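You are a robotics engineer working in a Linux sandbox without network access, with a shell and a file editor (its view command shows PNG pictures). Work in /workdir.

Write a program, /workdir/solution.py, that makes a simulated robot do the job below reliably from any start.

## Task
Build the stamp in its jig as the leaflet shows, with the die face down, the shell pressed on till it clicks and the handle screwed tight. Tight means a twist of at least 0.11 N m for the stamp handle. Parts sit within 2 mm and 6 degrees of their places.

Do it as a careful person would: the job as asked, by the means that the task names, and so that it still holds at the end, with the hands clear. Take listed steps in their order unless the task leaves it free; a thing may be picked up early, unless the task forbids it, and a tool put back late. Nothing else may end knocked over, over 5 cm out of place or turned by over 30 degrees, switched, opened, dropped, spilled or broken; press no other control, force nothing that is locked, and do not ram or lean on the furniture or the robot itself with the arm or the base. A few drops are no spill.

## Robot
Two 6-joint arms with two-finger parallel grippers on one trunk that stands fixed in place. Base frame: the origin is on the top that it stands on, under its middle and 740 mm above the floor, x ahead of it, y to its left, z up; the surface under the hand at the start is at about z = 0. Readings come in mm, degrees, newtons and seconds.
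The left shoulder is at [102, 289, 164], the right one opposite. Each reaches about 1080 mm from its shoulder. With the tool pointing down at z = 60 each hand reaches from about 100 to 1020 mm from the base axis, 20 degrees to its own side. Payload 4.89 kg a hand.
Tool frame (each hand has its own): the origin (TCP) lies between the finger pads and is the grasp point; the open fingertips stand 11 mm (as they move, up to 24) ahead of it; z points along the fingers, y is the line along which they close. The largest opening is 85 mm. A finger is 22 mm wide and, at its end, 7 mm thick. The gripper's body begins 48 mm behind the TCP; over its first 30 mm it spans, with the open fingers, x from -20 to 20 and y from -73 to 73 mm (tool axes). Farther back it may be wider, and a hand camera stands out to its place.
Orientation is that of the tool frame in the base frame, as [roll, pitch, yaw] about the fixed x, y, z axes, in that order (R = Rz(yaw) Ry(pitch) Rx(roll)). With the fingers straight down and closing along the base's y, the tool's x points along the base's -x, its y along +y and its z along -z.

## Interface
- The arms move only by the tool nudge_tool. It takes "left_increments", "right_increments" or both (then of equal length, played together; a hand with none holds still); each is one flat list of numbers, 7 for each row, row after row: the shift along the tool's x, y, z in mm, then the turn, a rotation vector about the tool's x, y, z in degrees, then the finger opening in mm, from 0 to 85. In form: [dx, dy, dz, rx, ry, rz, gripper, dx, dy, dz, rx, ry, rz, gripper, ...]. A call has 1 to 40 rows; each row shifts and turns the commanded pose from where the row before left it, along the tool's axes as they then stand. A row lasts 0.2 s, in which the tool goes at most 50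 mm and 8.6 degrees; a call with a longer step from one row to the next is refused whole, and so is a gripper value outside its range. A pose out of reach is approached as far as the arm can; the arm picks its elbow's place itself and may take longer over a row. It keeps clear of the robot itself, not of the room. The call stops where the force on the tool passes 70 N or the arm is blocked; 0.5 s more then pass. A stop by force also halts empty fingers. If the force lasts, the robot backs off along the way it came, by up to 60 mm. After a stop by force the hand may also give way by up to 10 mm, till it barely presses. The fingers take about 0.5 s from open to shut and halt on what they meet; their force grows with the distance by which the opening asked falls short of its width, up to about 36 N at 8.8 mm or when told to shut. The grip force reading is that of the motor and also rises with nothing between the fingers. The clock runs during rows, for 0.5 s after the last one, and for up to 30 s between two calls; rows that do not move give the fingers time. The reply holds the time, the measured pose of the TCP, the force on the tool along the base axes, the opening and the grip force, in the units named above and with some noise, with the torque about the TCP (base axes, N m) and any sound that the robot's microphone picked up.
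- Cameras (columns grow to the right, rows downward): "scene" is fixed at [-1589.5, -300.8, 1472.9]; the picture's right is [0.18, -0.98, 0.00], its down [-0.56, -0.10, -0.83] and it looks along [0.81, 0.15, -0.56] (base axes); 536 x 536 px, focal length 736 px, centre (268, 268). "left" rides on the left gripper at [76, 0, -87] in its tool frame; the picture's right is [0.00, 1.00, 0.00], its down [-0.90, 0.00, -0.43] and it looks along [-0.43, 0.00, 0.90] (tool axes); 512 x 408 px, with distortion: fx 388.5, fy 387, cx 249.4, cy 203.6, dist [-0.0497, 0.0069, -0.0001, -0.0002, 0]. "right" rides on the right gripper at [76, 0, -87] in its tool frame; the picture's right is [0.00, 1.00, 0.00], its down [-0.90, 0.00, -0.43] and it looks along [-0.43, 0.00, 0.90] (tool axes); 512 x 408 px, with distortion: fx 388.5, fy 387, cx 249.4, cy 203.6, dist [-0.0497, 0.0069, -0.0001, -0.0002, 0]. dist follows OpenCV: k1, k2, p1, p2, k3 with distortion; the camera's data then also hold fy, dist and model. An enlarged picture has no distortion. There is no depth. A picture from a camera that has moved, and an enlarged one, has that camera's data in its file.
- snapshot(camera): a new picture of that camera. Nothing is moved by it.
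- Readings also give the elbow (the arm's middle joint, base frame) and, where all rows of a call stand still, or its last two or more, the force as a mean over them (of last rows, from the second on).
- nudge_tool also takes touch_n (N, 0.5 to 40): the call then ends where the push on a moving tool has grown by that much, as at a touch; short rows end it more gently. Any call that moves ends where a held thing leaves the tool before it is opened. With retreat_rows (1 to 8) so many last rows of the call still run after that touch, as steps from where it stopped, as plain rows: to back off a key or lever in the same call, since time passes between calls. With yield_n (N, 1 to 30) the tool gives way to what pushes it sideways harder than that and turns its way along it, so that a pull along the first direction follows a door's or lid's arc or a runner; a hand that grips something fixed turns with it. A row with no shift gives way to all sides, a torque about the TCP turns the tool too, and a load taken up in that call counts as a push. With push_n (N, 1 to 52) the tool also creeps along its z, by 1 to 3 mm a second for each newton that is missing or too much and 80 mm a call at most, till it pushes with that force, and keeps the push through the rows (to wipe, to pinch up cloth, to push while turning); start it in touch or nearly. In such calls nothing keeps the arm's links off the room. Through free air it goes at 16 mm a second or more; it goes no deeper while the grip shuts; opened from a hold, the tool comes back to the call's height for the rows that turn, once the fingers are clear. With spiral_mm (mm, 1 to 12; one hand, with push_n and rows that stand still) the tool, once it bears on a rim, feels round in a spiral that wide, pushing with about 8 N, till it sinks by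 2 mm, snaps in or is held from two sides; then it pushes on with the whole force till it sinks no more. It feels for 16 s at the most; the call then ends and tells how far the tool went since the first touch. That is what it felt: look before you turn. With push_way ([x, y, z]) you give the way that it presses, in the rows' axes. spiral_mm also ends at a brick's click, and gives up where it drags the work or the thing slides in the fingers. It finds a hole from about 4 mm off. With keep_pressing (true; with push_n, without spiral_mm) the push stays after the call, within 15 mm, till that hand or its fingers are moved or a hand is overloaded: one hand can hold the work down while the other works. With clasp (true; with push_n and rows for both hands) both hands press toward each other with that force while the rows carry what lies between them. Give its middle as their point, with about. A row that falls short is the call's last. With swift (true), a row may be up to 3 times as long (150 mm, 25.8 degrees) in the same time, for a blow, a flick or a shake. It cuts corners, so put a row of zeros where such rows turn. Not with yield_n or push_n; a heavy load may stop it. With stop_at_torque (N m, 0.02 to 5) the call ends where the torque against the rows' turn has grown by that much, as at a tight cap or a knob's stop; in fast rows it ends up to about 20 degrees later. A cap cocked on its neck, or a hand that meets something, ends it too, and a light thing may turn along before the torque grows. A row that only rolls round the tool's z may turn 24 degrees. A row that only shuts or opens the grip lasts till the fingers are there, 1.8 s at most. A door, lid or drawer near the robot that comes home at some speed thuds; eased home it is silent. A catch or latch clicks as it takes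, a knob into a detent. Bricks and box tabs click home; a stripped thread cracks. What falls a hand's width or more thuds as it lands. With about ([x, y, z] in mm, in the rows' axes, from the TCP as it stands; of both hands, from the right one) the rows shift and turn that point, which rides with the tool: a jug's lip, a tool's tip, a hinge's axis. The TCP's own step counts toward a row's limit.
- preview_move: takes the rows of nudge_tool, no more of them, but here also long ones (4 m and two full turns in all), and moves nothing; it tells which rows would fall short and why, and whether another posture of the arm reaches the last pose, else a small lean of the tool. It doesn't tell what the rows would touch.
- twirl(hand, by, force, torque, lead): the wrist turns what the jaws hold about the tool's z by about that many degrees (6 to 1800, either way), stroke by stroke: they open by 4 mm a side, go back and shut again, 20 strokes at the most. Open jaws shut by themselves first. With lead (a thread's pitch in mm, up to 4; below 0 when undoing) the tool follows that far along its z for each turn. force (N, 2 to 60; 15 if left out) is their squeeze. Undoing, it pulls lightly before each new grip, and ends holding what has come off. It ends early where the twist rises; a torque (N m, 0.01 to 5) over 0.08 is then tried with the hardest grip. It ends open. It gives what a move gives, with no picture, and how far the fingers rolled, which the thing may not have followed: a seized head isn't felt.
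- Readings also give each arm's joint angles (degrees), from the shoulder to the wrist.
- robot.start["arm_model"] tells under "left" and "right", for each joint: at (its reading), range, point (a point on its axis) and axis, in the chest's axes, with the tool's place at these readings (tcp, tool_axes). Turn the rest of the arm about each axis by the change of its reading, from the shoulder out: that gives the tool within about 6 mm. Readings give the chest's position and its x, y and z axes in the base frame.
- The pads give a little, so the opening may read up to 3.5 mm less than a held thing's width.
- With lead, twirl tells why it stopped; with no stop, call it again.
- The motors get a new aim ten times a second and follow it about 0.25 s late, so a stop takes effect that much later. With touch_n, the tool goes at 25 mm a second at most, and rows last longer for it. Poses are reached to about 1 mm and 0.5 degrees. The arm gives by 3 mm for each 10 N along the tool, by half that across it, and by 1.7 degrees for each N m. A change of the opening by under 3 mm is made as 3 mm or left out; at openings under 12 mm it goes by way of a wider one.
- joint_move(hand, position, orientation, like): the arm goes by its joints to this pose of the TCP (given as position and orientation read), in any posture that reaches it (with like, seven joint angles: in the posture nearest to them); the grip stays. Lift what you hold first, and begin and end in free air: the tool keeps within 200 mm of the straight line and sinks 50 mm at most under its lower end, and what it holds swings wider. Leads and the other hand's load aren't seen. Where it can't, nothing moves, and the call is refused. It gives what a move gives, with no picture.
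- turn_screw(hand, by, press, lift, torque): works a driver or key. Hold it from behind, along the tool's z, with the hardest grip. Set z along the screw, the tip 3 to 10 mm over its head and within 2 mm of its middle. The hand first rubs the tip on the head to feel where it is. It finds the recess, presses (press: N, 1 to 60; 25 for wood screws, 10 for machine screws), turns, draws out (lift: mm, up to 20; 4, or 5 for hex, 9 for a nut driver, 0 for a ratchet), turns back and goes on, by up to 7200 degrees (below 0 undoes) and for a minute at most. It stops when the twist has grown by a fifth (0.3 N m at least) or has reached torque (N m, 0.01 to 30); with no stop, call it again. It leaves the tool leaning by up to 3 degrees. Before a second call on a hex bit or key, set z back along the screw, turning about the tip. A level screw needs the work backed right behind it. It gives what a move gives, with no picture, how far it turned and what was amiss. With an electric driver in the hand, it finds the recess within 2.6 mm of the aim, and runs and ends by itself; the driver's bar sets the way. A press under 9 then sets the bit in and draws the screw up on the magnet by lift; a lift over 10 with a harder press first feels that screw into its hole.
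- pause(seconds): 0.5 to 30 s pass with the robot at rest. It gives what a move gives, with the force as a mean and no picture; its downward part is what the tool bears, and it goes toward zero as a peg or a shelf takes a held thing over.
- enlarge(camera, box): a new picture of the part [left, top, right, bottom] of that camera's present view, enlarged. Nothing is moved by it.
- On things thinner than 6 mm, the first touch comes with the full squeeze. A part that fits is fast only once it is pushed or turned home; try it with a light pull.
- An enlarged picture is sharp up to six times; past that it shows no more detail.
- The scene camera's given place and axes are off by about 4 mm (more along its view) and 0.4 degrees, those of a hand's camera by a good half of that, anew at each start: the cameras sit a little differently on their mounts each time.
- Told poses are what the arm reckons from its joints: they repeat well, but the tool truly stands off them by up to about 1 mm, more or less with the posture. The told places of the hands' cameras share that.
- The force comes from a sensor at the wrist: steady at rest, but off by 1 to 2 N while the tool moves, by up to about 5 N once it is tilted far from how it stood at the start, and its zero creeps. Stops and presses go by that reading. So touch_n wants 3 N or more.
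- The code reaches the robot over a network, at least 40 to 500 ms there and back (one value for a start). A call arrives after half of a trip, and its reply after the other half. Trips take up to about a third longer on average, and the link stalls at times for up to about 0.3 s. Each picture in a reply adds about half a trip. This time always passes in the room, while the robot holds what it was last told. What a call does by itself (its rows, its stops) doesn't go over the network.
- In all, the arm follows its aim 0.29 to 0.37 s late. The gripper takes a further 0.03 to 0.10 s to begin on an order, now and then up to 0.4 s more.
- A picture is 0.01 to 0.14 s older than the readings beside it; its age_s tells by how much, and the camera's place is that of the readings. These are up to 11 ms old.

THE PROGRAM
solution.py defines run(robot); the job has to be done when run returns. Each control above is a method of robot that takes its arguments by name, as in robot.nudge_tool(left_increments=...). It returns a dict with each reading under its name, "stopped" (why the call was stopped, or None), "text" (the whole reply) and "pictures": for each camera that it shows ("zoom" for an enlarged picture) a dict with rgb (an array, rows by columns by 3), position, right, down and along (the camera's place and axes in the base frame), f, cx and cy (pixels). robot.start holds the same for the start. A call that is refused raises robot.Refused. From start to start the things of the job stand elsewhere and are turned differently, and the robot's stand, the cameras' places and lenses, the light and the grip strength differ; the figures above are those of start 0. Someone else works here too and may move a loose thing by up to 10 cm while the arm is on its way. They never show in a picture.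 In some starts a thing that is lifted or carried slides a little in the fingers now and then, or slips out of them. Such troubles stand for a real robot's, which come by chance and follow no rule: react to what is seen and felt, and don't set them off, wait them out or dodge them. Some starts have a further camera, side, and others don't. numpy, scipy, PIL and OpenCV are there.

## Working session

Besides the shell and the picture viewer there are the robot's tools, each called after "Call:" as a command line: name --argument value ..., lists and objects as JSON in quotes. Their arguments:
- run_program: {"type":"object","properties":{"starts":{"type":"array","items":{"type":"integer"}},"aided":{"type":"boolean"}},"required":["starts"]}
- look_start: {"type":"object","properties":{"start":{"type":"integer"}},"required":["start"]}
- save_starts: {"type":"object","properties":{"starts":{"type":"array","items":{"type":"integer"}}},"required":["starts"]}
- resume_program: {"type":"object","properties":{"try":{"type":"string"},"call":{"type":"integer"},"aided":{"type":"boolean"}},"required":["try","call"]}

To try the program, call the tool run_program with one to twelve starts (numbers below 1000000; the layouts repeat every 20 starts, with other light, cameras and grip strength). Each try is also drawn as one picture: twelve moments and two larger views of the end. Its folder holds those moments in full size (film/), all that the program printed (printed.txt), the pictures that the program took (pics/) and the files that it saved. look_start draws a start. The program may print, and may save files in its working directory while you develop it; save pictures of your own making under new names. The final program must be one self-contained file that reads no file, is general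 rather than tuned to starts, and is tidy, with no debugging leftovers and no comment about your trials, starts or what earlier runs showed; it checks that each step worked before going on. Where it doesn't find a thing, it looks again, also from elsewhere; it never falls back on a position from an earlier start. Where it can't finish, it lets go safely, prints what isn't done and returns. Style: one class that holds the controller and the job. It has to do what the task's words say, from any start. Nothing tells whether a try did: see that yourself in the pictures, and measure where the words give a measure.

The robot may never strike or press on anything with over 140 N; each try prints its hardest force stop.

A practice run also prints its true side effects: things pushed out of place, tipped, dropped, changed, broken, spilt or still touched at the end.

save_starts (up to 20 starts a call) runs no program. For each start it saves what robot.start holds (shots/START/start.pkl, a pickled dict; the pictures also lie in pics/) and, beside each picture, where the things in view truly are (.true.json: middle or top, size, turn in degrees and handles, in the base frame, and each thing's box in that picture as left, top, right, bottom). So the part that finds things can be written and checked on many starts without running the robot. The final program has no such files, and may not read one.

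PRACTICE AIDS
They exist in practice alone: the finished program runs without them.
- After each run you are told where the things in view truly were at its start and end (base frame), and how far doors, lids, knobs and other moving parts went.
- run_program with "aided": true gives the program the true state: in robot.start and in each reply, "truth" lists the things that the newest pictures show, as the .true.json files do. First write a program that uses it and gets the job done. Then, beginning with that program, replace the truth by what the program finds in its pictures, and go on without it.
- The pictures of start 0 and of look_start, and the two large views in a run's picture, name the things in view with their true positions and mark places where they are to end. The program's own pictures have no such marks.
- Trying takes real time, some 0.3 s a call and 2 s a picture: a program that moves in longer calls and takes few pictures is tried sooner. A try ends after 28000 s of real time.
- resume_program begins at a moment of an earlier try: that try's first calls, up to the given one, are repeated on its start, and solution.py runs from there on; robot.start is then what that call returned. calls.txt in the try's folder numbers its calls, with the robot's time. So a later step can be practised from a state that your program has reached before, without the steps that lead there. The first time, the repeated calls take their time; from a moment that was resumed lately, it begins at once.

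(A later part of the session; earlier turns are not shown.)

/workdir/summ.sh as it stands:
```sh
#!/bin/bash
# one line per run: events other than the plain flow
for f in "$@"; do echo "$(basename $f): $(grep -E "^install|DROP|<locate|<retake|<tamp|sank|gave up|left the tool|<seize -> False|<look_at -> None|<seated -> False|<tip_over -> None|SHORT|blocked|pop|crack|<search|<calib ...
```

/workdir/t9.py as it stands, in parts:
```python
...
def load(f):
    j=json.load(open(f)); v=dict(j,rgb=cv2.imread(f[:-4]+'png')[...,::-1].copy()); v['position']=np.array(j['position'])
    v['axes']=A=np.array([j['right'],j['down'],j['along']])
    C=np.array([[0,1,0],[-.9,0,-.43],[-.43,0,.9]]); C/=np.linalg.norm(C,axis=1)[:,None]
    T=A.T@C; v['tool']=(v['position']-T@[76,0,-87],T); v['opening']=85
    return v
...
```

Call:
run_program --starts '[410,427,430,421,431,413,412,439]' --aided true

```text
start 410: the program ran to its end; ended at 767 s after 398 calls; force stops 0; side effects: none; picture: runs/051_start410/film.png
truly, at the start (base frame, mm): stamp frame middle [312.0, -225.0, 8.0], turned -56.0 degrees; stamp die middle [472.0, 160.0, 5.0], turned 12.0 degrees; ink felt middle [220.0, 219.0, 5.0], turned 6.0 degrees; stamp shell middle [221.0, -193.0, 14.0], turned 121.0 degrees; stamp handle middle [395.0, -274.0, 14.0], turned -30.0 degrees; box of label rolls middle [700.0, -650.0, 31.0], turned -97.0 degrees; leaflet middle [605.0, -134.0, 133.0], turned -85.0 degrees
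truly, at the end (base frame, mm): stamp frame middle [340.0, -100.0, 20.0], turned -91.0 degrees; stamp die middle [340.0, -100.0, 17.0], turned 89.0 degrees; ink felt middle [340.0, -100.0, 27.0], turned 89.0 degrees; stamp shell middle [340.0, -100.0, 33.0], turned 89.0 degrees; stamp handle middle [340.0, -100.0, 66.0], turned 80.0 degrees; leaflet middle [632.0, -132.0, 133.0], turned -90.0 degrees
The stamp is built.

start 427: the program ran to its end; ended at 706 s after 347 calls; force stops 0; side effects: none; picture: runs/051_start427/film.png
truly, at the start (base frame, mm): stamp frame middle [293.0, -92.0, 8.0], turned -22.0 degrees; stamp die middle [313.0, 197.0, 5.0], turned -15.0 degrees; ink felt middle [437.0, 344.0, 5.0], turned 114.0 degrees; stamp shell middle [404.0, 208.0, 14.0], turned -130.0 degrees; stamp handle middle [362.0, -110.0, 14.0], turned 170.0 degrees; pack of photo paper middle [662.0, 657.0, 39.0], turned -93.0 degrees; pack of photo paper middle [660.0, 660.0, 13.0], turned -86.0 degrees; leaflet middle [633.0, 218.0, 133.0], turned -80.0 degrees
truly, at the end (base frame, mm): stamp frame middle [340.0, 100.0, 20.0], turned -91.0 degrees; stamp die middle [340.0, 100.0, 17.0], turned -91.0 degrees; ink felt middle [340.0, 100.0, 27.0], turned 89.0 degrees; stamp shell middle [340.0, 100.0, 33.0], turned -91.0 degrees; stamp handle middle [340.0, 100.0, 66.0], turned 107.0 degrees; leaflet middle [633.0, 218.0, 133.0], turned -80.0 degrees
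The stamp is built.

start 430: the program ran to its end; ended at 680 s after 318 calls; force stops 0; side effects: none; picture: runs/051_start430/film.png
truly, at the start (base frame, mm): stamp frame middle [312.0, -225.0, 8.0], turned -56.0 degrees; stamp die middle [472.0, 160.0, 5.0], turned 12.0 degrees; ink felt middle [220.0, 219.0, 5.0], turned 6.0 degrees; stamp shell middle [221.0, -193.0, 14.0], turned 121.0 degrees; stamp handle middle [395.0, -274.0, 14.0], turned -30.0 degrees; leaflet middle [605.0, -134.0, 133.0], turned -85.0 degrees; pack of photo paper middle [662.0, 457.0, 39.0], turned -93.0 degrees; pack of photo paper middle [660.0, 460.0, 13.0], turned -86.0 degrees
truly, at the end (base frame, mm): stamp frame middle [340.0, -100.0, 20.0], turned -91.0 degrees; stamp die middle [340.0, -100.0, 17.0], turned 89.0 degrees; ink felt middle [340.0, -100.0, 27.0], turned 89.0 degrees; stamp shell middle [340.0, -100.0, 33.0], turned 89.0 degrees; stamp handle middle [340.0, -100.0, 66.0], turned -71.0 degrees; leaflet middle [606.0, -136.0, 133.0], turned -84.0 degrees
The stamp is built.

start 421: the program ran to its end; ended at 707 s after 360 calls; force stops 0; side effects: none; picture: runs/051_start421/film.png
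truly, at the start (base frame, mm): stamp frame middle [431.0, 134.0, 8.0], turned -94.0 degrees; stamp die middle [114.0, 65.0, 5.0], turned -149.0 degrees; ink felt middle [346.0, 136.0, 5.0], turned -87.0 degrees; stamp shell middle [273.0, -138.0, 14.0], turned -166.0 degrees; stamp handle middle [463.0, 25.0, 14.0], turned -35.0 degrees; leaflet middle [630.0, 107.0, 133.0], turned -88.0 degrees; pack of photo paper middle [662.0, 557.0, 39.0], turned -93.0 degrees; pack of photo paper middle [660.0, 560.0, 13.0], turned -86.0 degrees
truly, at the end (base frame, mm): stamp frame middle [340.0, 0.0, 20.0], turned 89.0 degrees; stamp die middle [340.0, 0.0, 17.0], turned -91.0 degrees; ink felt middle [340.0, 0.0, 27.0], turned -91.0 degrees; stamp shell middle [340.0, 0.0, 33.0], turned -91.0 degrees; stamp handle middle [340.0, 0.0, 66.0], turned 120.0 degrees; leaflet middle [630.0, 107.0, 133.0], turned -88.0 degrees
The stamp is built.

start 431: the program ran to its end; ended at 937 s after 498 calls; force stops 0; side effects: none; picture: runs/051_start431/film.png
truly, at the start (base frame, mm): leaflet middle [503.0, -134.0, 133.0], turned -91.0 degrees; pack of photo paper middle [562.0, 557.0, 39.0], turned -93.0 degrees; pack of photo paper middle [560.0, 560.0, 13.0], turned -86.0 degrees
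truly, at the end (base frame, mm): stamp shell middle [240.0, 0.0, 33.0], turned -91.0 degrees; stamp handle middle [240.0, 0.0, 66.0], turned -73.0 degrees; leaflet middle [503.0, -134.0, 133.0], turned -91.0 degrees
The stamp is built.

start 413: the program ran to its end; ended at 740 s after 332 calls; force stops 0; side effects: none; picture: runs/051_start413/film.png
truly, at the start (base frame, mm): stamp frame middle [169.0, 67.0, 8.0], turned 95.0 degrees; stamp die middle [160.0, -40.0, 5.0], turned 32.0 degrees; ink felt middle [344.0, -204.0, 5.0], turned -38.0 degrees; stamp shell middle [207.0, -145.0, 14.0], turned -37.0 degrees; stamp handle middle [436.0, -88.0, 14.0], turned -124.0 degrees; leaflet middle [610.0, -91.0, 133.0], turned -91.0 degrees; box of label rolls middle [650.0, -600.0, 31.0], turned -97.0 degrees
truly, at the end (base frame, mm): stamp frame middle [290.0, -50.0, 20.0], turned 89.0 degrees; stamp shell middle [290.0, -50.0, 33.0], turned -91.0 degrees; stamp handle middle [290.0, -50.0, 66.0], turned 113.0 degrees; leaflet middle [610.0, -91.0, 133.0], turned -91.0 degrees
The stamp is built.

start 412: the program ran to its end; ended at 680 s after 314 calls; force stops 0; side effects: none; picture: runs/051_start412/film.png
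truly, at the start (base frame, mm): stamp frame middle [288.0, 120.0, 8.0], turned -146.0 degrees; stamp die middle [291.0, 12.0, 5.0], turned -141.0 degrees; ink felt middle [394.0, -246.0, 5.0], turned -114.0 degrees; stamp shell middle [227.0, -190.0, 14.0], turned -145.0 degrees; stamp handle middle [420.0, -43.0, 14.0], turned -125.0 degrees; leaflet middle [647.0, -2.0, 133.0], turned -94.0 degrees; box of label rolls middle [700.0, -650.0, 31.0], turned -97.0 degrees
truly, at the end (base frame, mm): stamp shell middle [340.0, -100.0, 33.0], turned -91.0 degrees; stamp handle middle [340.0, -100.0, 66.0], turned -72.0 degrees; leaflet middle [647.0, -2.0, 133.0], turned -94.0 degrees
The stamp is built.

start 439: the program ran to its end; ended at 830 s after 376 calls; force stops 0; side effects: none; picture: runs/051_start439/film.png
truly, at the start (base frame, mm): stamp frame middle [199.0, -54.0, 8.0], turned 31.0 degrees; stamp die middle [294.0, 357.0, 5.0], turned -14.0 degrees; ink felt middle [473.0, 7.0, 5.0], turned 136.0 degrees; stamp shell middle [418.0, 151.0, 14.0], turned 13.0 degrees; stamp handle middle [334.0, -204.0, 14.0], turned 36.0 degrees; leaflet middle [648.0, -105.0, 133.0], turned -84.0 degrees; pack of photo paper middle [662.0, 557.0, 39.0], turned -93.0 degrees; pack of photo paper middle [660.0, 560.0, 13.0], turned -86.0 degrees
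truly, at the end (base frame, mm): stamp frame middle [340.0, 0.0, 20.0], turned 90.0 degrees; stamp die middle [340.0, 0.0, 17.0], turned -90.0 degrees; ink felt middle [340.0, 0.0, 27.0], turned 90.0 degrees; stamp shell middle [340.0, 0.0, 33.0], turned 90.0 degrees; stamp handle middle [340.0, 0.0, 66.0], turned 85.0 degrees; leaflet middle [648.0, -105.0, 133.0], turned -84.0 degrees
The stamp is built.
```

```bash
cd /workdir && cp final_041.py solution.py && cp core.py core_051.py && ./summ.sh runs/051_* | cut -c1-300; grep -H LAID runs/051_*/log.txt | cut -c10-140
```

```text
051_start410: s cal s |fr s |di cal miss L0 |fe |sh |ha gone L0 
051_start412: s cal s |fr s |di |fe |sh |ha cal 
051_start413: s cal s |fr s |di |fe miss L0 |sh slip |ha 
051_start421: s cal s miss |fr s cal slip cF x L0 L0 |di |fe |sh |ha 
051_start427: s cal s |fr s |di |fe cal |sh slip |ha 
051_start430: s cal s |fr s |di cal |fe |sh |ha 
051_start431: s cal s cal |fr s |di s Lnone Lnone s |fe |sh |ha 
051_start439: s cal s slip cF |fr s |di cal |fe |sh spiral |ha slip cF L85 
start410/log.txt:LAID die right [531.0, 106.0, 33.0, -78.0] leaflet [605.0, -134.0, 133.0] -> [608.0, -133.0, 133.0]
start410/log.txt:LAID handle right [482.0, -253.0, 31.0, 81.0] leaflet [605.0, -134.0, 133.0] -> [608.0, -133.0, 133.0]
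start412/log.txt:LAID handle right [507.0, 6.0, 30.0, -13.0] leaflet [647.0, -2.0, 133.0] -> [647.0, -2.0, 133.0]
start412/log.txt:LAID felt right [447.0, -295.0, 25.0, -23.0] leaflet [647.0, -2.0, 133.0] -> [647.0, -2.0, 133.0]
start413/log.txt:LAID felt right [430.0, -218.0, 25.0, 52.0] leaflet [610.0, -91.0, 133.0] -> [610.0, -91.0, 133.0]
start427/log.txt:LAID felt right [488.0, 289.0, 25.0, 24.0] leaflet [633.0, 218.0, 133.0] -> [633.0, 218.0, 133.0]
start427/log.txt:LAID shell right [497.0, 181.0, 24.0, -40.0] leaflet [633.0, 218.0, 133.0] -> [633.0, 218.0, 133.0]
start430/log.txt:LAID die right [560.0, 168.0, 25.0, -78.0] leaflet [605.0, -134.0, 133.0] -> [605.0, -134.0, 133.0]
start430/log.txt:LAID handle right [465.0, -234.0, 30.0, 82.0] leaflet [605.0, -134.0, 133.0] -> [605.0, -134.0, 133.0]
start431/log.txt:LAID die left [488.0, 375.0, 25.0, 58.0] leaflet [503.0, -134.0, 133.0] -> [503.0, -134.0, 133.0]
start431/log.txt:LAID handle left [298.0, -195.0, 31.0, -18.0] leaflet [503.0, -134.0, 133.0] -> [503.0, -134.0, 133.0]
start439/log.txt:LAID shell right [493.0, 131.0, 78.0, -77.0] leaflet [648.0, -105.0, 133.0] -> [648.0, -105.0, 133.0]
```

```bash
cd /workdir && awk '/^install\(die/{p=1} /^install\(felt/{p=0} p' runs/051_start410/log.txt | grep -vE "swing_to|pose|BADGE" | cut -c1-190 | head -30; awk '/^install\(die/{p=1} /^install\(felt/{p=0} p' runs/051_start431/log.txt | grep -E "search|spot <shape=die|locate|swing_to\(" | cut -c1-150; python - <<'E'
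import json,glob,cv2,numpy as np
d='/workdir/runs/051_start410/pics/'
fs=[f for f in sorted(glob.glob(d+'*_left.json')) if json.load(open(f))['position'][2]<250]
out=[]
for f in fs[:5]:
    j=json.load(open(f)); im=cv2.imread(f[:-4]+'png')
    cv2.putText(im,f[-13:-10]+str([round(v) for v in j['position']]),(4,20),0,.6,(0,0,255),2); out.append(cv2.resize(im,(384,306)))
cv2.imwrite('/workdir/t.png',np.hstack(out))
E
```

```text
install(die) t=214.4 #126
  pick(<shape=die place=[531.1,106.5,0] score=0.98 yaw=12.9>) t=214.4 #126
    choose_grip(<shape=die place=[531.1,106.5,0] score=0.98 yaw=12.9>) t=214.4 #126
      calibrate() t=232.1 #129
      <calibrate -> None @[340.1,-99.9,100,-179.9,-0.2] w=85.2  
    <choose_grip -> <place=[531.1,106.5,4.3] yaw=-77.1 width=48 opening=64 proper=True cost=-18.4> @[340.1,-99.4,108.5,-0.5,-0.2] w=85.2  
    look_at(<shape=die place=[531.1,106.5,0] score=0.98 yaw=12.9>,-77.1) t=255.3 #140
      fit <shape=die place=[531.5,106.4,0] score=0.95 yaw=12.4> from [531.1,106.5,0] true [531,106,5] y12.0 t0 #142
    <look_at -> <shape=die place=[531.5,106.4,0] score=0.95 yaw=12.4> @[531,106.9,85.2,-77,0.2] w=85.2  
    seize(<shape=die place=[531.5,106.4,0] score=0.95 yaw=12.4>,<place=[531.5,106.4,4.3] yaw=-77.6 width=48 opening=64 proper=True cost=-18.4>,[531.5,106.4,25.4,-77.6,0]) t=258.9 #142
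    <seize -> False @[532.2,106.4,25.4,-77.6,0] w=66.4  
  <pick -> False @[532.2,106.4,25.4,-77.6,0] w=66.4  
  locate(die,[532.2,106.4,25.4]) t=266.6 #146
  <locate -> <shape=die place=[582.1,144.2,0] score=0.62 yaw=-169.1> @[557.7,51.7,130.4,115.2,-0.2] w=85.2 true [581,144,5] y11.0 t0 
  pick(<shape=die place=[582.1,144.2,0] score=0.62 yaw=-169.1>) t=282.9 #162
    choose_grip(<shape=die place=[582.1,144.2,0] score=0.62 yaw=-169.1>) t=282.9 #162
    <choose_grip -> <place=[582.1,144.2,4.3] yaw=-79.1 width=48 opening=64 proper=True cost=-18.3> @[339.8,-99.6,110,-0.4,-0.1] w=85.2  
    look_at(<shape=die place=[582.1,144.2,0] score=0.62 yaw=-169.1>,-79.1) t=290.2 #164
      fit <shape=die place=[581.8,144.2,0] score=0.92 yaw=-169.1> from [582.1,144.2,0] true [581,144,5] y11.0 t0 #166
    <look_at -> <shape=die place=[581.8,144.2,0] score=0.92 yaw=-169.1> @[582.4,144.2,84.2,-79.1,0.2] w=85.2  
    seize(<shape=die place=[581.8,144.2,0] score=0.92 yaw=-169.1>,<place=[581.8,144.2,4.3] yaw=-79.1 width=48 opening=64 proper=True cost=-18.3>,[581.8,144.2,25.4,-79.1,0]) t=293.8 #166
    <seize -> True @[582.2,144.5,24.8,-79.1,0] w=48.0  
  <pick -> True @[582.2,144.5,24.8,-79.1,0] w=48.0  
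  insert(die) t=299.9 #169
    carry([340.2,-100,0,-0.32,0]) t=299.9 #169
    <carry -> True @[339.8,-99.6,60.7,-0.6,-0.2] w=48.0  
    settle([340.2,-100,60.7,-0.32,0]) t=305.5 #171
    <settle -> True @[339.9,-99.9,60.3,-0.2,-0.2] w=48.0  
  <insert -> None @[340,-100,49.7,-0.2,-0.2] w=48.0  
  seated(die) t=311.1 #174
  swing_to(left,90) t=286.6 #153
  swing_to(right,None) t=286.6 #153
  search([die,felt,shell,handle]) t=286.6 #153
    spot <shape=die place=[485.5,371.1,0] score=0.94 yaw=147.3> from [486,372,0] true [487,374,5] y-33.0 t0 #172
  <search -> None @[321.2,-0,300.1,-0.1,0.1] w=84.9  
  locate(die,[240.3,0.4,37.1]) t=348.8 #203
  <locate -> None @[266.5,-54.6,130.2,115,-0.1] w=84.9 true [487,374,5] y-33.0 t0 
  locate(die,[240.6,-0.23,0,-89.8,0]) t=366.4 #218
  <locate -> None @[266.1,-55.1,129.5,115.2,-0.1] w=84.9 true [487,374,5] y-33.0 t0 
  swing_to(right,90) t=394.8 #233
  swing_to(left,None) t=414.8 #235
  search([die,felt,shell,handle]) t=422.6 #236
    spot <shape=die place=[486.9,372,0] score=0.97 yaw=147.4> from [486,372,0] true [487,374,5] y-33.0 t0 #267
    spot <shape=die place=[487.7,371.5,0] score=0.99 yaw=147.5> from [486,372,0] true [487,374,5] y-33.0 t0 #276
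  <search -> None @[319.3,-0.2,300.3,-0.1,0.1] w=85.2  
      swing_to(right,90) t=473.7 #277
      swing_to(left,None) t=473.7 #277
```

View /workdir/t.png

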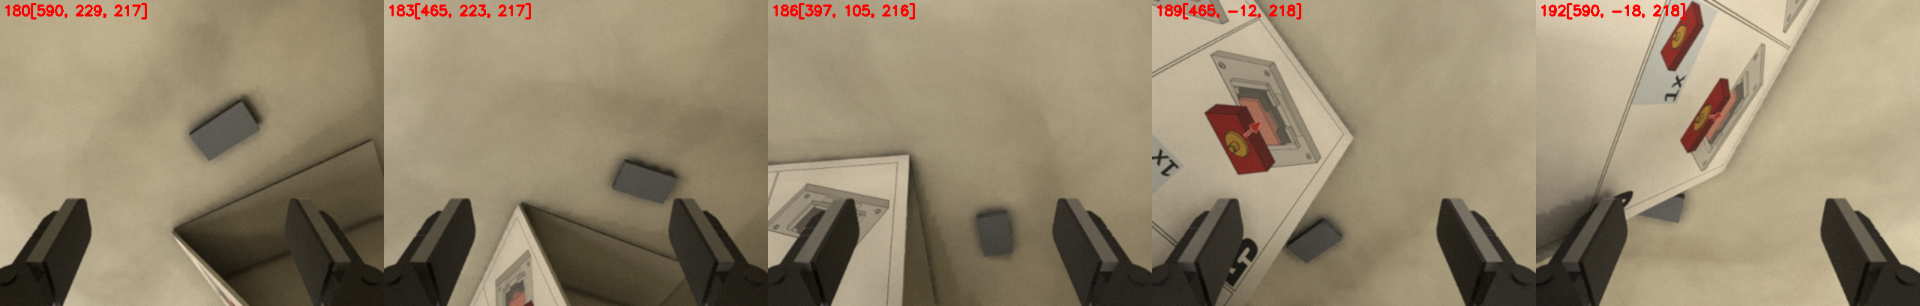

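```bash
cd /workdir; wc -l core.py; cat core.py | sed -n 1,520p
```

```text
975 core.py
"""Builds the stamp in its jig: frame, die, felt, shell and handle.

Lengths are in mm and angles in degrees. A stop of the tool is (x, y, z, yaw, pitch); at yaw 0 and
pitch 0 the fingers point down, close along y, and the hand's camera is on the robot's side.
"""
from itertools import product
from types import SimpleNamespace

import cv2
import numpy as np
from scipy.ndimage import gaussian_filter1d, maximum_filter1d, median_filter
from scipy.spatial import ConvexHull
from scipy.spatial.transform import Rotation
from scipy.stats import qmc

X, Y, Z = np.eye(3)
SIDE = {"left": 1, "right": -1}
OTHER = {"left": "right", "right": "left"}
STILL = (0,) * 6
TRIES = 12           # for each part
HUB = 110            # height of the tool between jobs
COLLAR = 28          # top of the frame's collar in the jig
STUD = 46            # top of the shell's stud in the jig
PITCH = 1.25         # of the handle's thread
TWIST = 0.17         # N m
SLANT = 35           # pitch of the tool before it tips a thing over,
TIPPED = -50         # and after
LOW, HIGH = -3, 2    # how far from its height a seated part may be felt
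JAM = 1.6            # a part that is borne this much too high has met a rim
MAST = 80            # room to leave round the axis of the robot's mast
AHEAD = 140          # so far beyond the jig, an arm that reaches across swings its wrist out towards the leaflet

# In the jig, the heights of each part's underside as it is put in and of its top, and the opening to feel for that top;
# the grips in order of preference, as (turn from the long side, width, height of the fingertips).
PARTS = {
    "frame": SimpleNamespace(seat=12, top=COLLAR, feel=46, grips=((90, 54.2, 9.3), (0, 38, 2.5))),
    "die": SimpleNamespace(seat=12, top=22, feel=16, grips=((90, 48, 4.3), (0, 28, 4.3))),
    "felt": SimpleNamespace(seat=22, top=31, feel=24, grips=((90, 48, 3.5), (0, 28, 3.5))),
    "shell": SimpleNamespace(seat=20.2, top=37.5, feel=30, grips=((90, 60, 5), (0, 40, 5))),
    "handle": SimpleNamespace(seat=43.1, top=94.4, feel=4, grips=((0, 30, 35), (90, 30, 35))),
}
STANDS = np.array([(0, 0, 0), (60, 420, 0), (60, -420, 0)])    # the robot's mast and its arms' feet
SHAPES = {"handle": ("lying handle", "handle")}

# Views of the table as (x, y towards the other arm, z, pitch).
SURVEY = ((302, 0, 359, -25), (302, 190, 359, -25), (302, -190, 359, -25), (300, -120, 330, -5),
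          (300, 120, 330, -5), (340, 300, 330, -10), (210, 0, 350, -30), (210, -130, 340, -35),
          (220, 150, 340, -35), (380, -300, 330, -10), (380, 60, 350, -25), (380, 200, 340, -15),
          (380, -100, 340, -15), (380, -210, 340, -15), (360, -350, 330, -5), (380, -390, 340, -15))


class StampBuilder:
    def __init__(self, robot):
        self.robot = robot
        self.state = robot.start
        self.hand = "right"
        self.opening = dict.fromkeys(SIDE, 85.0)
        self.swing = dict.fromkeys(SIDE)
        self.cameras = {hand: self.mounting(hand) for hand in SIDE}
        self.models = self.make_models()
        self.spread = qmc.Sobol(6, seed=0).random(4096) * 2 - 1
        self.dice = np.random.default_rng(0)
        self.todo = list(PARTS)
        self.things = {}
        self.jigs = {}
        self.slack = np.zeros(3)
        self.held = None
        self.left_at = None
        self.missed = []
        self.heard = ""

    # Geometry

    @staticmethod
    def turn(axis, degrees):
        return Rotation.from_euler(axis, degrees, degrees=True).as_matrix()

    @staticmethod
    def heading(axes):
        return np.degrees(np.arctan2(-axes[0, 1], axes[1, 1]))

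    @staticmethod
    def fold(degrees, period=180):
        return (degrees + period / 2) % period - period / 2

    @staticmethod
    def tip(opening):
        """How far the fingertips stand ahead of the tool's origin."""
        return np.sqrt(57 ** 2 - (opening / 2 - 6) ** 2) - 33

    @staticmethod
    def thing(shape, place, axes):
        return SimpleNamespace(shape=shape, place=np.array(place, float), axes=axes)

    @staticmethod
    def block(x, y, z):
        return np.array(list(product(x, y, z)), float)

    @staticmethod
    def mirrored(*pieces):
        return [np.array(piece) * (a, b, 1) for piece in pieces for a in (1, -1) for b in (1, -1)]

    def attitude(self, yaw, pitch=0):
        return self.turn("z", yaw) @ self.turn("y", 180 - pitch)

    def make_models(self):
        """Each thing on z = 0 with its long side along x: its convex solids, its colour, the least score
        of a sighting, lines drawn on it, more corners that take up room, and the colour in the middle
        of its top (1) or underside (-1) that tells the two apart."""
        def slab(length, width, *z):
            return self.block((-length / 2, length / 2), (-width / 2, width / 2), z)

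        def ring(radius, z, count=20):
            angles = np.linspace(0, 2 * np.pi, count + 1)
            return np.c_[radius * np.cos(angles), radius * np.sin(angles), np.full(count + 1, z)]

        def model(solids, cue=None, least=1, lines=(), more=(), up=Z, badge=None):
            return SimpleNamespace(solids=solids, cue=cue, least=least, lines=lines, up=up, badge=badge,
                                   corners=np.vstack([*solids, *more]))

        rings = [ring(*step) for step in ((11.8, 0), (12.1, 10), (9.2, 15), (9.3, 24), (14.5, 34.6),
                                          (15.5, 47), (14.1, 52.4), (12.2, 55))]
        handle = [np.r_[low, high] for low, high in zip(rings, rings[1:])]
        frame = self.mirrored(
            self.block((24.4, 29), (0, 19), (0, 7.3)), self.block((0, 29), (14.4, 19), (0, 7.3)),
            self.block((22.15, 25), (0, 15), (0, 3)), self.block((0, 25), (12.15, 15), (0, 3)),
            self.block((24.4, 27.1), (0, 17.1), (7, 15.5)), self.block((11.1, 27.1), (14.4, 17.1), (7, 15.5)))
        jig = self.mirrored(
            [(0, 41.7, 11.7), (57.7, 41.7, 11.7), (57.7, 0, 11.7)],
            [(31.3, 0, 18), (31.3, 26.5, 18), (36.4, 26.5, 18), (36.4, 0, 18)],
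            [(29.4, 21.4, 18), (13.2, 21.4, 18), (13.2, 26.5, 18), (29.4, 26.5, 18)],
            ring(3.6, 12.3, 10) + (49.2, 33.1, 0))
        lying = self.turn("y", 85)
        return {
            "jig": model([], "light", 0.55, jig, [slab(116, 84, 0, 12)]),
            "walls": model([slab(73, 53, 12, 18)]),
            "frame": model(frame, "black", 0.7),
            "die": model([slab(47.9, 27.9, 3.2, 9.7)], "grey", 0.82, more=[slab(44, 24, 0)], badge=("red", -1)),
            "felt": model([slab(47.9, 27.8, 0.4, 8.7)], "red", 0.86),
            "shell": model([np.r_[slab(60, 40, 0, 13.7), slab(57.8, 37.6, 17.5)]], "red", 0.72,
                           [ring(12.1, 19)], [ring(4, 26.7)], badge=("gold", 1)),
            "handle": model(handle, "red", 0.78),
            "lying handle": model([(s - 43 * Z) @ lying.T + 15 * Z for s in handle], "red", 0.76, up=lying @ Z),
        }

    def solids(self, thing):
        return [solid @ thing.axes.T + thing.place for solid in self.models[thing.shape].solids]

    def corners(self, thing):
        return self.models[thing.shape].corners @ thing.axes.T + thing.place

    def middle(self, thing):
        corners = self.models[thing.shape].corners
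        return thing.axes @ (corners.min(0) + corners.max(0)) / 2 + thing.place

    def up(self, thing):
        return thing.axes @ self.models[thing.shape].up

    def ready(self, thing):
        """Whether a part stands upright on the table."""
        return self.up(thing)[2] > 0.93 and thing.place[2] < 4

    def stood(self, name, thing):
        """A part as it stands once it has settled upright on the table."""
        return self.thing(name, self.middle(thing) * (1, 1, 0), self.turn("z", self.heading(thing.axes)))

    def skin(self, shape):
        """Points spread evenly over a model's surface, and their normals."""
        hulls = [ConvexHull(solid) for solid in self.models[shape].solids]
        corners = np.vstack([hull.points[hull.simplices] for hull in hulls])
        areas = np.linalg.norm(np.cross(corners[:, 1] - corners[:, 0], corners[:, 2] - corners[:, 0]), axis=1)
        share, a, b = self.spread[:, :3].T / 2 + 0.5
        index = np.searchsorted(np.cumsum(areas) / areas.sum(), share)
        points = np.einsum("cp,pck->pk", [1 - a ** 0.5, a ** 0.5 * (1 - b), a ** 0.5 * b], corners[index])
        normals = np.vstack([hull.equations[:, :3] for hull in hulls])[index]
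        beyond = np.c_[points + 0.2 * normals, np.ones(len(points))]
        outer = np.all([(beyond @ hull.equations.T).max(1) > 0 for hull in hulls], 0)
        return points[outer], normals[outer]

    def gaps(self, points):
        """For each known thing, how far the points are outside its footprint."""
        sides = [ConvexHull(self.corners(thing)[:, :2]).equations for thing in self.things.values()]
        return np.array([(points[:, :2] @ side[:, :2].T + side[:, 2]).max(1) for side in sides])

    def floor(self, points, margin):
        """The height of the tallest known thing within a margin of each point."""
        tops = [self.corners(thing)[:, 2].max() for thing in self.things.values()]
        return ((self.gaps(points) < margin).T * tops).max(1)

    # Arms

    def read(self, name, hand=None):
        return np.array(self.state[f"{hand or self.hand}_{name}"], float)

    def tool(self, hand=None):
        return self.read("position", hand), self.turn("xyz", self.read("orientation", hand))

    def here(self, hand=None):
        """The tool's present stop, its yaw counted as far as the wrist is wound."""
        (place, axes), joints = self.tool(hand), self.read("joint angles", hand)
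        wound = SIDE[hand or self.hand] * (joints[-1] - joints[0])
        return np.r_[place, wound + self.fold(self.heading(axes) - wound, 360),
                     np.degrees(np.arctan2(-axes[2, 0], -axes[2, 2]))]

    def call(self, control, **arguments):
        self.state = getattr(self.robot, control)(**arguments)
        self.heard += str(self.state.get("heard") or "")
        return self.state

    def route(self, stops, hand, step, arc):
        (place, axes), last, rows = self.tool(hand), self.here(hand), []
        for stop in np.array(stops, float):
            count = int(max(np.linalg.norm((stop - last)[:3]) / step, np.linalg.norm((stop - last)[3:]) / arc)) + 1
            for point in np.linspace(last, stop, count + 1)[1:]:
                aim = self.attitude(*point[3:])
                roll = Rotation.from_matrix(axes.T @ aim).as_rotvec(degrees=True)
                rows.append([*(point[:3] - place) @ axes, *roll])
                place, axes = point[:3], aim
            last = stop
        return rows

    def increments(self, rows, hand):
        return {f"{hand}_increments": [float(v) for row in rows for v in (*row, self.opening[hand])]}

    def play(self, rows, hand=None, **options):
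        """Runs the rows; false if they were stopped."""
        for first in range(0, len(rows), 40):
            self.call("nudge_tool", **self.increments(rows[first:first + 40], hand or self.hand), **options)
            if self.state["stopped"]:
                return False
        return True

    def move(self, *stops, hand=None, step=45):
        """Goes along the stops; false if the tool did not get to the last."""
        going = self.play(self.route(stops, hand, step, 7.5) + [STILL] * 2, hand)
        return going and np.abs(self.here(hand) - stops[-1]).max() < 8

    def reaches(self, *stops):
        rows = self.route(stops, self.hand, 300, 60)
        return self.robot.preview_move(**self.increments(rows, self.hand))["text"].startswith("every row")

    def crowding(self, place, yaw):
        """How far the tool or its camera comes into the room round the mast."""
        camera = place[:2] + (self.attitude(yaw) @ self.cameras[self.hand]["position"])[:2]
        return max(0, MAST - np.hypot(*place[:2]), MAST - np.hypot(*camera))

    def shift(self, way, step=20, **options):
        count = int(np.linalg.norm(way) / step) + 1
        return self.play([[*way @ self.tool()[1] / count, 0, 0, 0]] * count + [STILL] * 2, **options)

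    def to_height(self, z, step=20, **options):
        return self.shift((z - self.here()[2]) * Z, step, **options)

    def rise(self, z=HUB):
        for _ in range(2):
            if self.here()[2] < z - 2:
                self.to_height(z)

    def settle(self, stop):
        """Brings the tool closely to a stop; the arm answers small corrections only after a detour."""
        for _ in range(8):
            miss = np.array(stop) - self.here()
            if np.linalg.norm(miss[:2]) < 0.4 and abs(miss[3]) < 0.5:
                break
            aim = self.here() + miss * (0.6 if np.abs(miss).max() < 1 else 1)
            if not self.move(aim + (2, 2, 2, 1, 0), aim):
                return False
        return True

    def grip(self, opening):
        self.opening[self.hand] = float(np.clip(opening, 0, 85))
        self.play([STILL] * 4)

    def swing_to(self, hand, swing):
        """Folds an arm up over its shoulder, turned outwards by swing; None brings it back to work."""
        def folded(angle):
            x, y, _ = self.turn("z", angle) @ (220 - max(0, angle - 90), -127, 0) + (60, 420, 0)
            return x, SIDE[hand] * y, 670, SIDE[hand] * angle, 0

        start, gate = self.swing[hand], (400, SIDE[hand] * 420, 600, 0, 0)
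        if start == swing:
            return
        stops = [folded(angle) for angle in np.linspace(start or 0, swing or 0, 6)]
        if start is None:
            stops = [(*self.here(hand)[:2], 400, 0, 0), gate] + stops
        if swing is None:
            stops += [gate, (320, 0, 350, 0, 0)]
        if not self.move(*stops, hand=hand):
            raise RuntimeError(f"the {hand} arm was stopped on its way")
        self.swing[hand] = swing

    def use(self, hand, swing=90):
        self.rise()
        self.swing_to(OTHER[hand], swing)
        self.swing_to(hand, None)
        self.hand = hand
        if hand not in self.jigs:
            self.calibrate()

    # Pictures

    def mounting(self, hand):
        picture, (place, axes) = self.robot.start["pictures"][hand], self.tool(hand)
        return dict(picture, position=(np.array(picture["position"]) - place) @ axes,
                    axes=np.array([picture[key] for key in ("right", "down", "along")]) @ axes)

    def view(self, centre=None, half=50):
        """A picture from the working hand: whole, or enlarged to half this size round a point."""
        camera, (place, axes) = self.cameras[self.hand], self.tool()
        pose = dict(position=place + axes @ camera["position"], axes=camera["axes"] @ axes.T,
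                    tool=(place, axes), opening=self.read("grip_width"))
        if centre is None:
            return dict(self.robot.snapshot(camera=self.hand)["pictures"][self.hand], **pose)
        middle = self.project(dict(camera, **pose), centre)
        size = half * camera["f"] / np.linalg.norm(centre - pose["position"])
        box = np.clip(np.r_[middle - size, middle + size], 0, camera["rgb"].shape[1::-1] * 2)
        return dict(self.robot.enlarge(camera=self.hand, box=box.astype(int).tolist())["pictures"]["zoom"], **pose)

    @staticmethod
    def project(view, points):
        local = (points - view["position"]) @ view["axes"].T
        flat = local[..., :2] / np.maximum(local[..., 2:], 10)
        k1, k2 = view.get("dist", (0, 0))[:2]
        square = np.minimum((flat ** 2).sum(-1, keepdims=True), 2)
        flat = flat * (1 + k1 * square + k2 * square ** 2)
        return flat * (view["f"], view.get("fy", view["f"])) + (view["cx"], view["cy"])

    @staticmethod
    def sample(image, pixels):
        return cv2.remap(image, np.float32(pixels), None, cv2.INTER_LINEAR, borderMode=cv2.BORDER_REPLICATE)

    @staticmethod
    def cue(view, name):
        """An image in which things of one colour stand out by more than 1, whatever the light."""
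        weights = {"red": (3.3, -1.65, -1.65), "black": (-1.1, -1.1, -1.1), "grey": (-7.5, -7.5, 11.25),
                   "blue": (-12.5, -12.5, 25), "gold": (0, 1.2, -1.2), "light": (4, 4, 4)}[name]
        return np.log(np.float32(view["rgb"]) + 10) @ np.float32(weights)

    def cover(self, view, solids):
        mask = np.zeros(view["rgb"].shape[:2], np.float32)
        for solid in solids:
            cv2.fillConvexPoly(mask, cv2.convexHull(np.int32(self.project(view, solid) * 16)), 1, shift=4)
        return mask

    def hidden(self, view, screens=()):
        """Where the picture's border, the fingers or further solids are in the way."""
        (place, axes), y, z = view["tool"], view["opening"] / 2, self.tip(view["opening"])
        finger = (self.block((-12, 12), (y - 1, y + 9), (z + 1, z - 38)),
                  np.r_[self.block((-14, 14), (y + 2, y + 13), [z - 14]),
                        self.block((-20, 20), (y, y + 36), (z - 42, z - 55))])
        mask = self.cover(view, [s * (1, side, 1) @ axes.T + place for s in finger for side in (1, -1)] + list(screens))
        mask[[0, -1]] = mask[:, [0, -1]] = 1
        return mask

    def outline(self, view, shape, place, axes):
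        """Points on a model's silhouette and lines: in space, in the picture, their normals, which is which."""
        model = self.models[shape]
        solids = [solid @ axes.T + place for solid in model.solids]
        hulls = [s[cv2.convexHull(np.float32(self.project(view, s)), returnPoints=False)[:, 0]] for s in solids]
        lines = [np.r_[hull, hull[:1]] for hull in hulls] + [line @ axes.T + place for line in model.lines]
        starts, ways = np.vstack([line[:-1] for line in lines]), np.vstack([np.diff(line, axis=0) for line in lines])
        lengths = np.linalg.norm(ways, axis=1)
        ends = np.cumsum(lengths)
        marks = np.arange(0.5, ends[-1], 2)
        index = np.searchsorted(ends, marks)
        points = starts[index] + ways[index] * (1 - (ends[index] - marks) / lengths[index])[:, None]
        pixels = self.project(view, points)
        along = self.project(view, points + 0.01 * ways[index]) - pixels
        normals = along[:, ::-1] * (1, -1) / (np.linalg.norm(along, axis=1, keepdims=True) + 1e-9)
        rim = index < sum(map(len, hulls))
        outer = ~rim | (self.sample(self.cover(view, solids), [pixels + 2 * normals])[0] < 0.5)
        return points[outer], pixels[outer], normals[outer], rim[outer]

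    def agreement(self, view, thing, screens, twists, blur):
        """For each small twist of a model, how much of its outline lies on edges; and how much is in sight."""
        image = view["likeness"] * 3 if "likeness" in view else self.cue(view, self.models[thing.shape].cue)
        marks = self.outline(view, thing.shape, thing.place, thing.axes)
        seen = self.sample(self.hidden(view, screens), [marks[1]])[0] == 0
        if seen.sum() < 12:
            return np.zeros(len(twists)), 0
        points, pixels, normals, rim = (mark[seen] for mark in marks)
        moves = np.eye(6)[:, None, :3] + np.cross(np.eye(6)[:, None, 3:], points - thing.place)
        slopes = ((self.project(view, points + 0.001 * moves) - pixels) * normals).sum(-1) / 0.001
        offsets = np.rint(2 * twists @ slopes).astype(int)
        scale = view["f"] / np.linalg.norm(thing.place - view["position"])
        span, sigma = np.abs(offsets).max() + int(6 * scale) + 4, 2 * max(blur * scale, 0.8)
        profiles = self.sample(image, pixels[:, None] + np.arange(-span, span + 1)[:, None] / 2 * normals[:, None])
        edges = -2.5 * sigma * gaussian_filter1d(profiles, sigma, order=1)
        edges = np.where(rim[:, None], np.maximum(edges, 0), np.abs(edges))
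        edges /= np.maximum(edges.max(1, keepdims=True), 1)
        return edges[np.arange(len(edges)), offsets + span].mean(1), seen.mean()

    def fit(self, views, guess, shifts, turns=(), screens=()):
        """Lays a model on the pictures' edges, within the given shifts and turns of a guess."""
        freedom = np.array([np.r_[s, 0, 0, 0] for s in shifts] + [np.r_[0, 0, 0, np.radians(t)] for t in turns])
        thing = SimpleNamespace(**vars(guess))
        for size, blur in ((1, 1), (0.35, 0.6), (0.12, 0.4), (0.05, 0.3)):
            twists = size * self.spread[:16 * 4 ** len(freedom), :len(freedom)] @ freedom
            scores, seen = zip(*(self.agreement(view, thing, screens, twists, blur) for view in views))
            scores = np.average(scores, 0, np.add(seen, 1e-6))
            twist = np.average(twists, 0, np.exp((scores - scores.max()) / 0.005))
            thing.place, thing.axes = thing.place + twist[:3], Rotation.from_rotvec(twist[3:]).as_matrix() @ thing.axes
        thing.score, thing.seen = scores.max(), np.mean(seen)
        return thing

    def spot(self, view, shape):
        """The places on the table where a picture shows a model."""
        model = self.models[shape]
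        solids = model.solids or [np.vstack(model.lines)]
        image = self.cue(view, "blue" if shape == "jig" else model.cue)
        ground = median_filter(cv2.resize(image, None, fx=1 / 12, fy=1 / 12, interpolation=cv2.INTER_AREA), 15)
        image = cv2.GaussianBlur(image - cv2.resize(ground, image.shape[::-1]), (0, 0), 1)
        image = np.clip(image, 0, 3) * (1 - self.hidden(view))
        cells = np.moveaxis(np.mgrid[-30:630:3, -480:480:3, 0:1][..., 0], 0, -1).astype(float)
        plan = self.sample(image, self.project(view, cells + np.vstack(solids)[:, 2].max() / 2 * Z))
        above = dict(position=3000 * Z, axes=np.array([Y, X, -Z]), f=1000, cx=27, cy=27, rgb=np.zeros((55, 55)))
        yaws = range(0, {"lying handle": 360, "handle": 1}.get(shape, 180), 10)
        matches = []
        for yaw in yaws:
            inside = self.cover(above, [solid @ self.turn("z", yaw).T for solid in solids])
            around = cv2.dilate(inside, np.ones((7, 7))) - inside
            matches.append(cv2.filter2D(plan, -1, inside / inside.sum() - around / around.sum()))
        best, found = np.max(matches, 0), []
        for _ in range(4):
            cell = np.unravel_index(best.argmax(), best.shape)
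            if best[cell] < 0.8:
                break
            yaw = yaws[np.argmax([match[cell] for match in matches])]
            guess = self.thing(shape, cells[cell], self.turn("z", yaw))
            found.append(self.fit([view], guess, (7 * X, 7 * Y), [12 * Z]))
            best[np.linalg.norm(cells - cells[cell], axis=-1) < 40] = 0
        return [thing for thing in found if thing.score > model.least and thing.seen > 0.7]

    def search(self, names):
        """Looks from one place after another till two views agree on each thing, which a print can't fake."""
        self.things = {name: thing for name, thing in self.things.items() if name not in names}
        sightings = []
        self.rise()
        self.grip(85)
        for x, y, z, pitch in SURVEY:
            missing = [name for name in names if name not in self.things]
            stop = (x, -SIDE[self.hand] * y, z, 0, pitch)
            if not missing or not self.reaches(stop):
                continue
            self.move(stop)
            view, earlier = self.view(), list(sightings)
            for name in missing:
                found = [thing for shape in SHAPES.get(name, [name]) for thing in self.spot(view, shape)]
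                sightings += found
                for thing in sorted(found, key=lambda thing: thing.score):
                    if any(old.shape == thing.shape and np.linalg.norm(old.place - thing.place) < 7 for old in earlier):
                        self.things[name] = thing
        self.move((320, 0, 300, 0, 0))

    def find(self, name, near):
        """Where a part is: as remembered, or else near where something went wrong, or else anywhere."""
        thing = self.things.pop(name, None)
        if near is not None:
            thing = self.locate(name, near)
        if thing:
            return thing
        fallen = []
        for hand in (self.hand, OTHER[self.hand]):
            self.use(hand)
            self.search(self.todo)
            if name in self.things:
                thing = self.things.pop(name)
                return near is not None and self.locate(name, thing.place) or thing
            for centre in (self.left_at, self.site(0)):
                thing = centre is not None and self.locate(name, centre)
                if thing and thing.score > 0.5:
                    return thing
                if thing:
                    fallen.append(thing)
        if not fallen:
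            raise RuntimeError(f"the {name} is nowhere to be seen")
        return max(fallen, key=lambda thing: thing.score)

    def calibrate(self):
        """Sees the jig from four sides, which gives its place and the error of the camera's mount."""
        for _ in range(3):
            if "jig" not in self.things:
                self.search(["jig"])
            if "jig" not in self.things:
                continue
            place, axes, error = self.things["jig"].place.copy(), self.things["jig"].axes, np.zeros(3)
            self.grip(85)
            views = []
            for yaw in (90, 0, -90, -180):
                self.move((*place[:2], 100, SIDE[self.hand] * yaw, 0))
                views.append(self.view(place, 72))
            system = np.vstack([np.c_[X, Y, -view["tool"][1]] for view in views])
            for shifts in ((10 * X, 10 * Y), (4 * X, 4 * Y, 6 * Z), (2 * X, 2 * Y)):
                fits = [self.fit([dict(view, position=view["position"] + view["tool"][1] @ error)],
                                 self.thing("jig", place, axes), shifts, [2 * Z]) for view in views]
                measured = np.concatenate([fit.place for fit in fits])
                solution = np.linalg.lstsq(system, measured, rcond=None)[0]
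                place[:2], error = solution[:2], error + solution[2:]
                axes = Rotation.from_matrix([fit.axes for fit in fits]).mean().as_matrix()
            if np.abs(system @ solution - measured).max() < 1 and np.mean([fit.score for fit in fits]) > 0.5:
                self.cameras[self.hand]["position"] += error
                self.jigs[self.hand] = np.r_[place[:2], self.heading(axes)]
                self.things.update({name: self.thing(name, place, axes) for name in ("jig", "walls")})
                return
            del self.things["jig"]
        raise RuntimeError("the jig could not be made out")

    def likeness(self, view, shape):
        """How much each pixel looks like a part, from 0 to 1; a half where that can't be told."""
        def taken(colour):
            solids = [solid for thing in self.things.values() if self.models[thing.shape].cue == colour
                      for solid in self.solids(thing)]
            return cv2.dilate(self.cover(view, solids), np.ones((5, 5)))

        cues = [self.cue(view, name) for name in ("red", "black", "blue")]
        red, dark, blue = (cv2.GaussianBlur(cue - np.median(cue), (0, 0), 1) for cue in cues)
        if shape == "frame":
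            image = np.clip(np.minimum((dark - 2) / 1.5, 2 - red), 0, 1)
        elif shape == "die":
            image = np.clip(np.min([(blue + 1.5 * dark - 3.8) / 1.2, blue - 0.8, 2 - red], 0), 0, 1)
```

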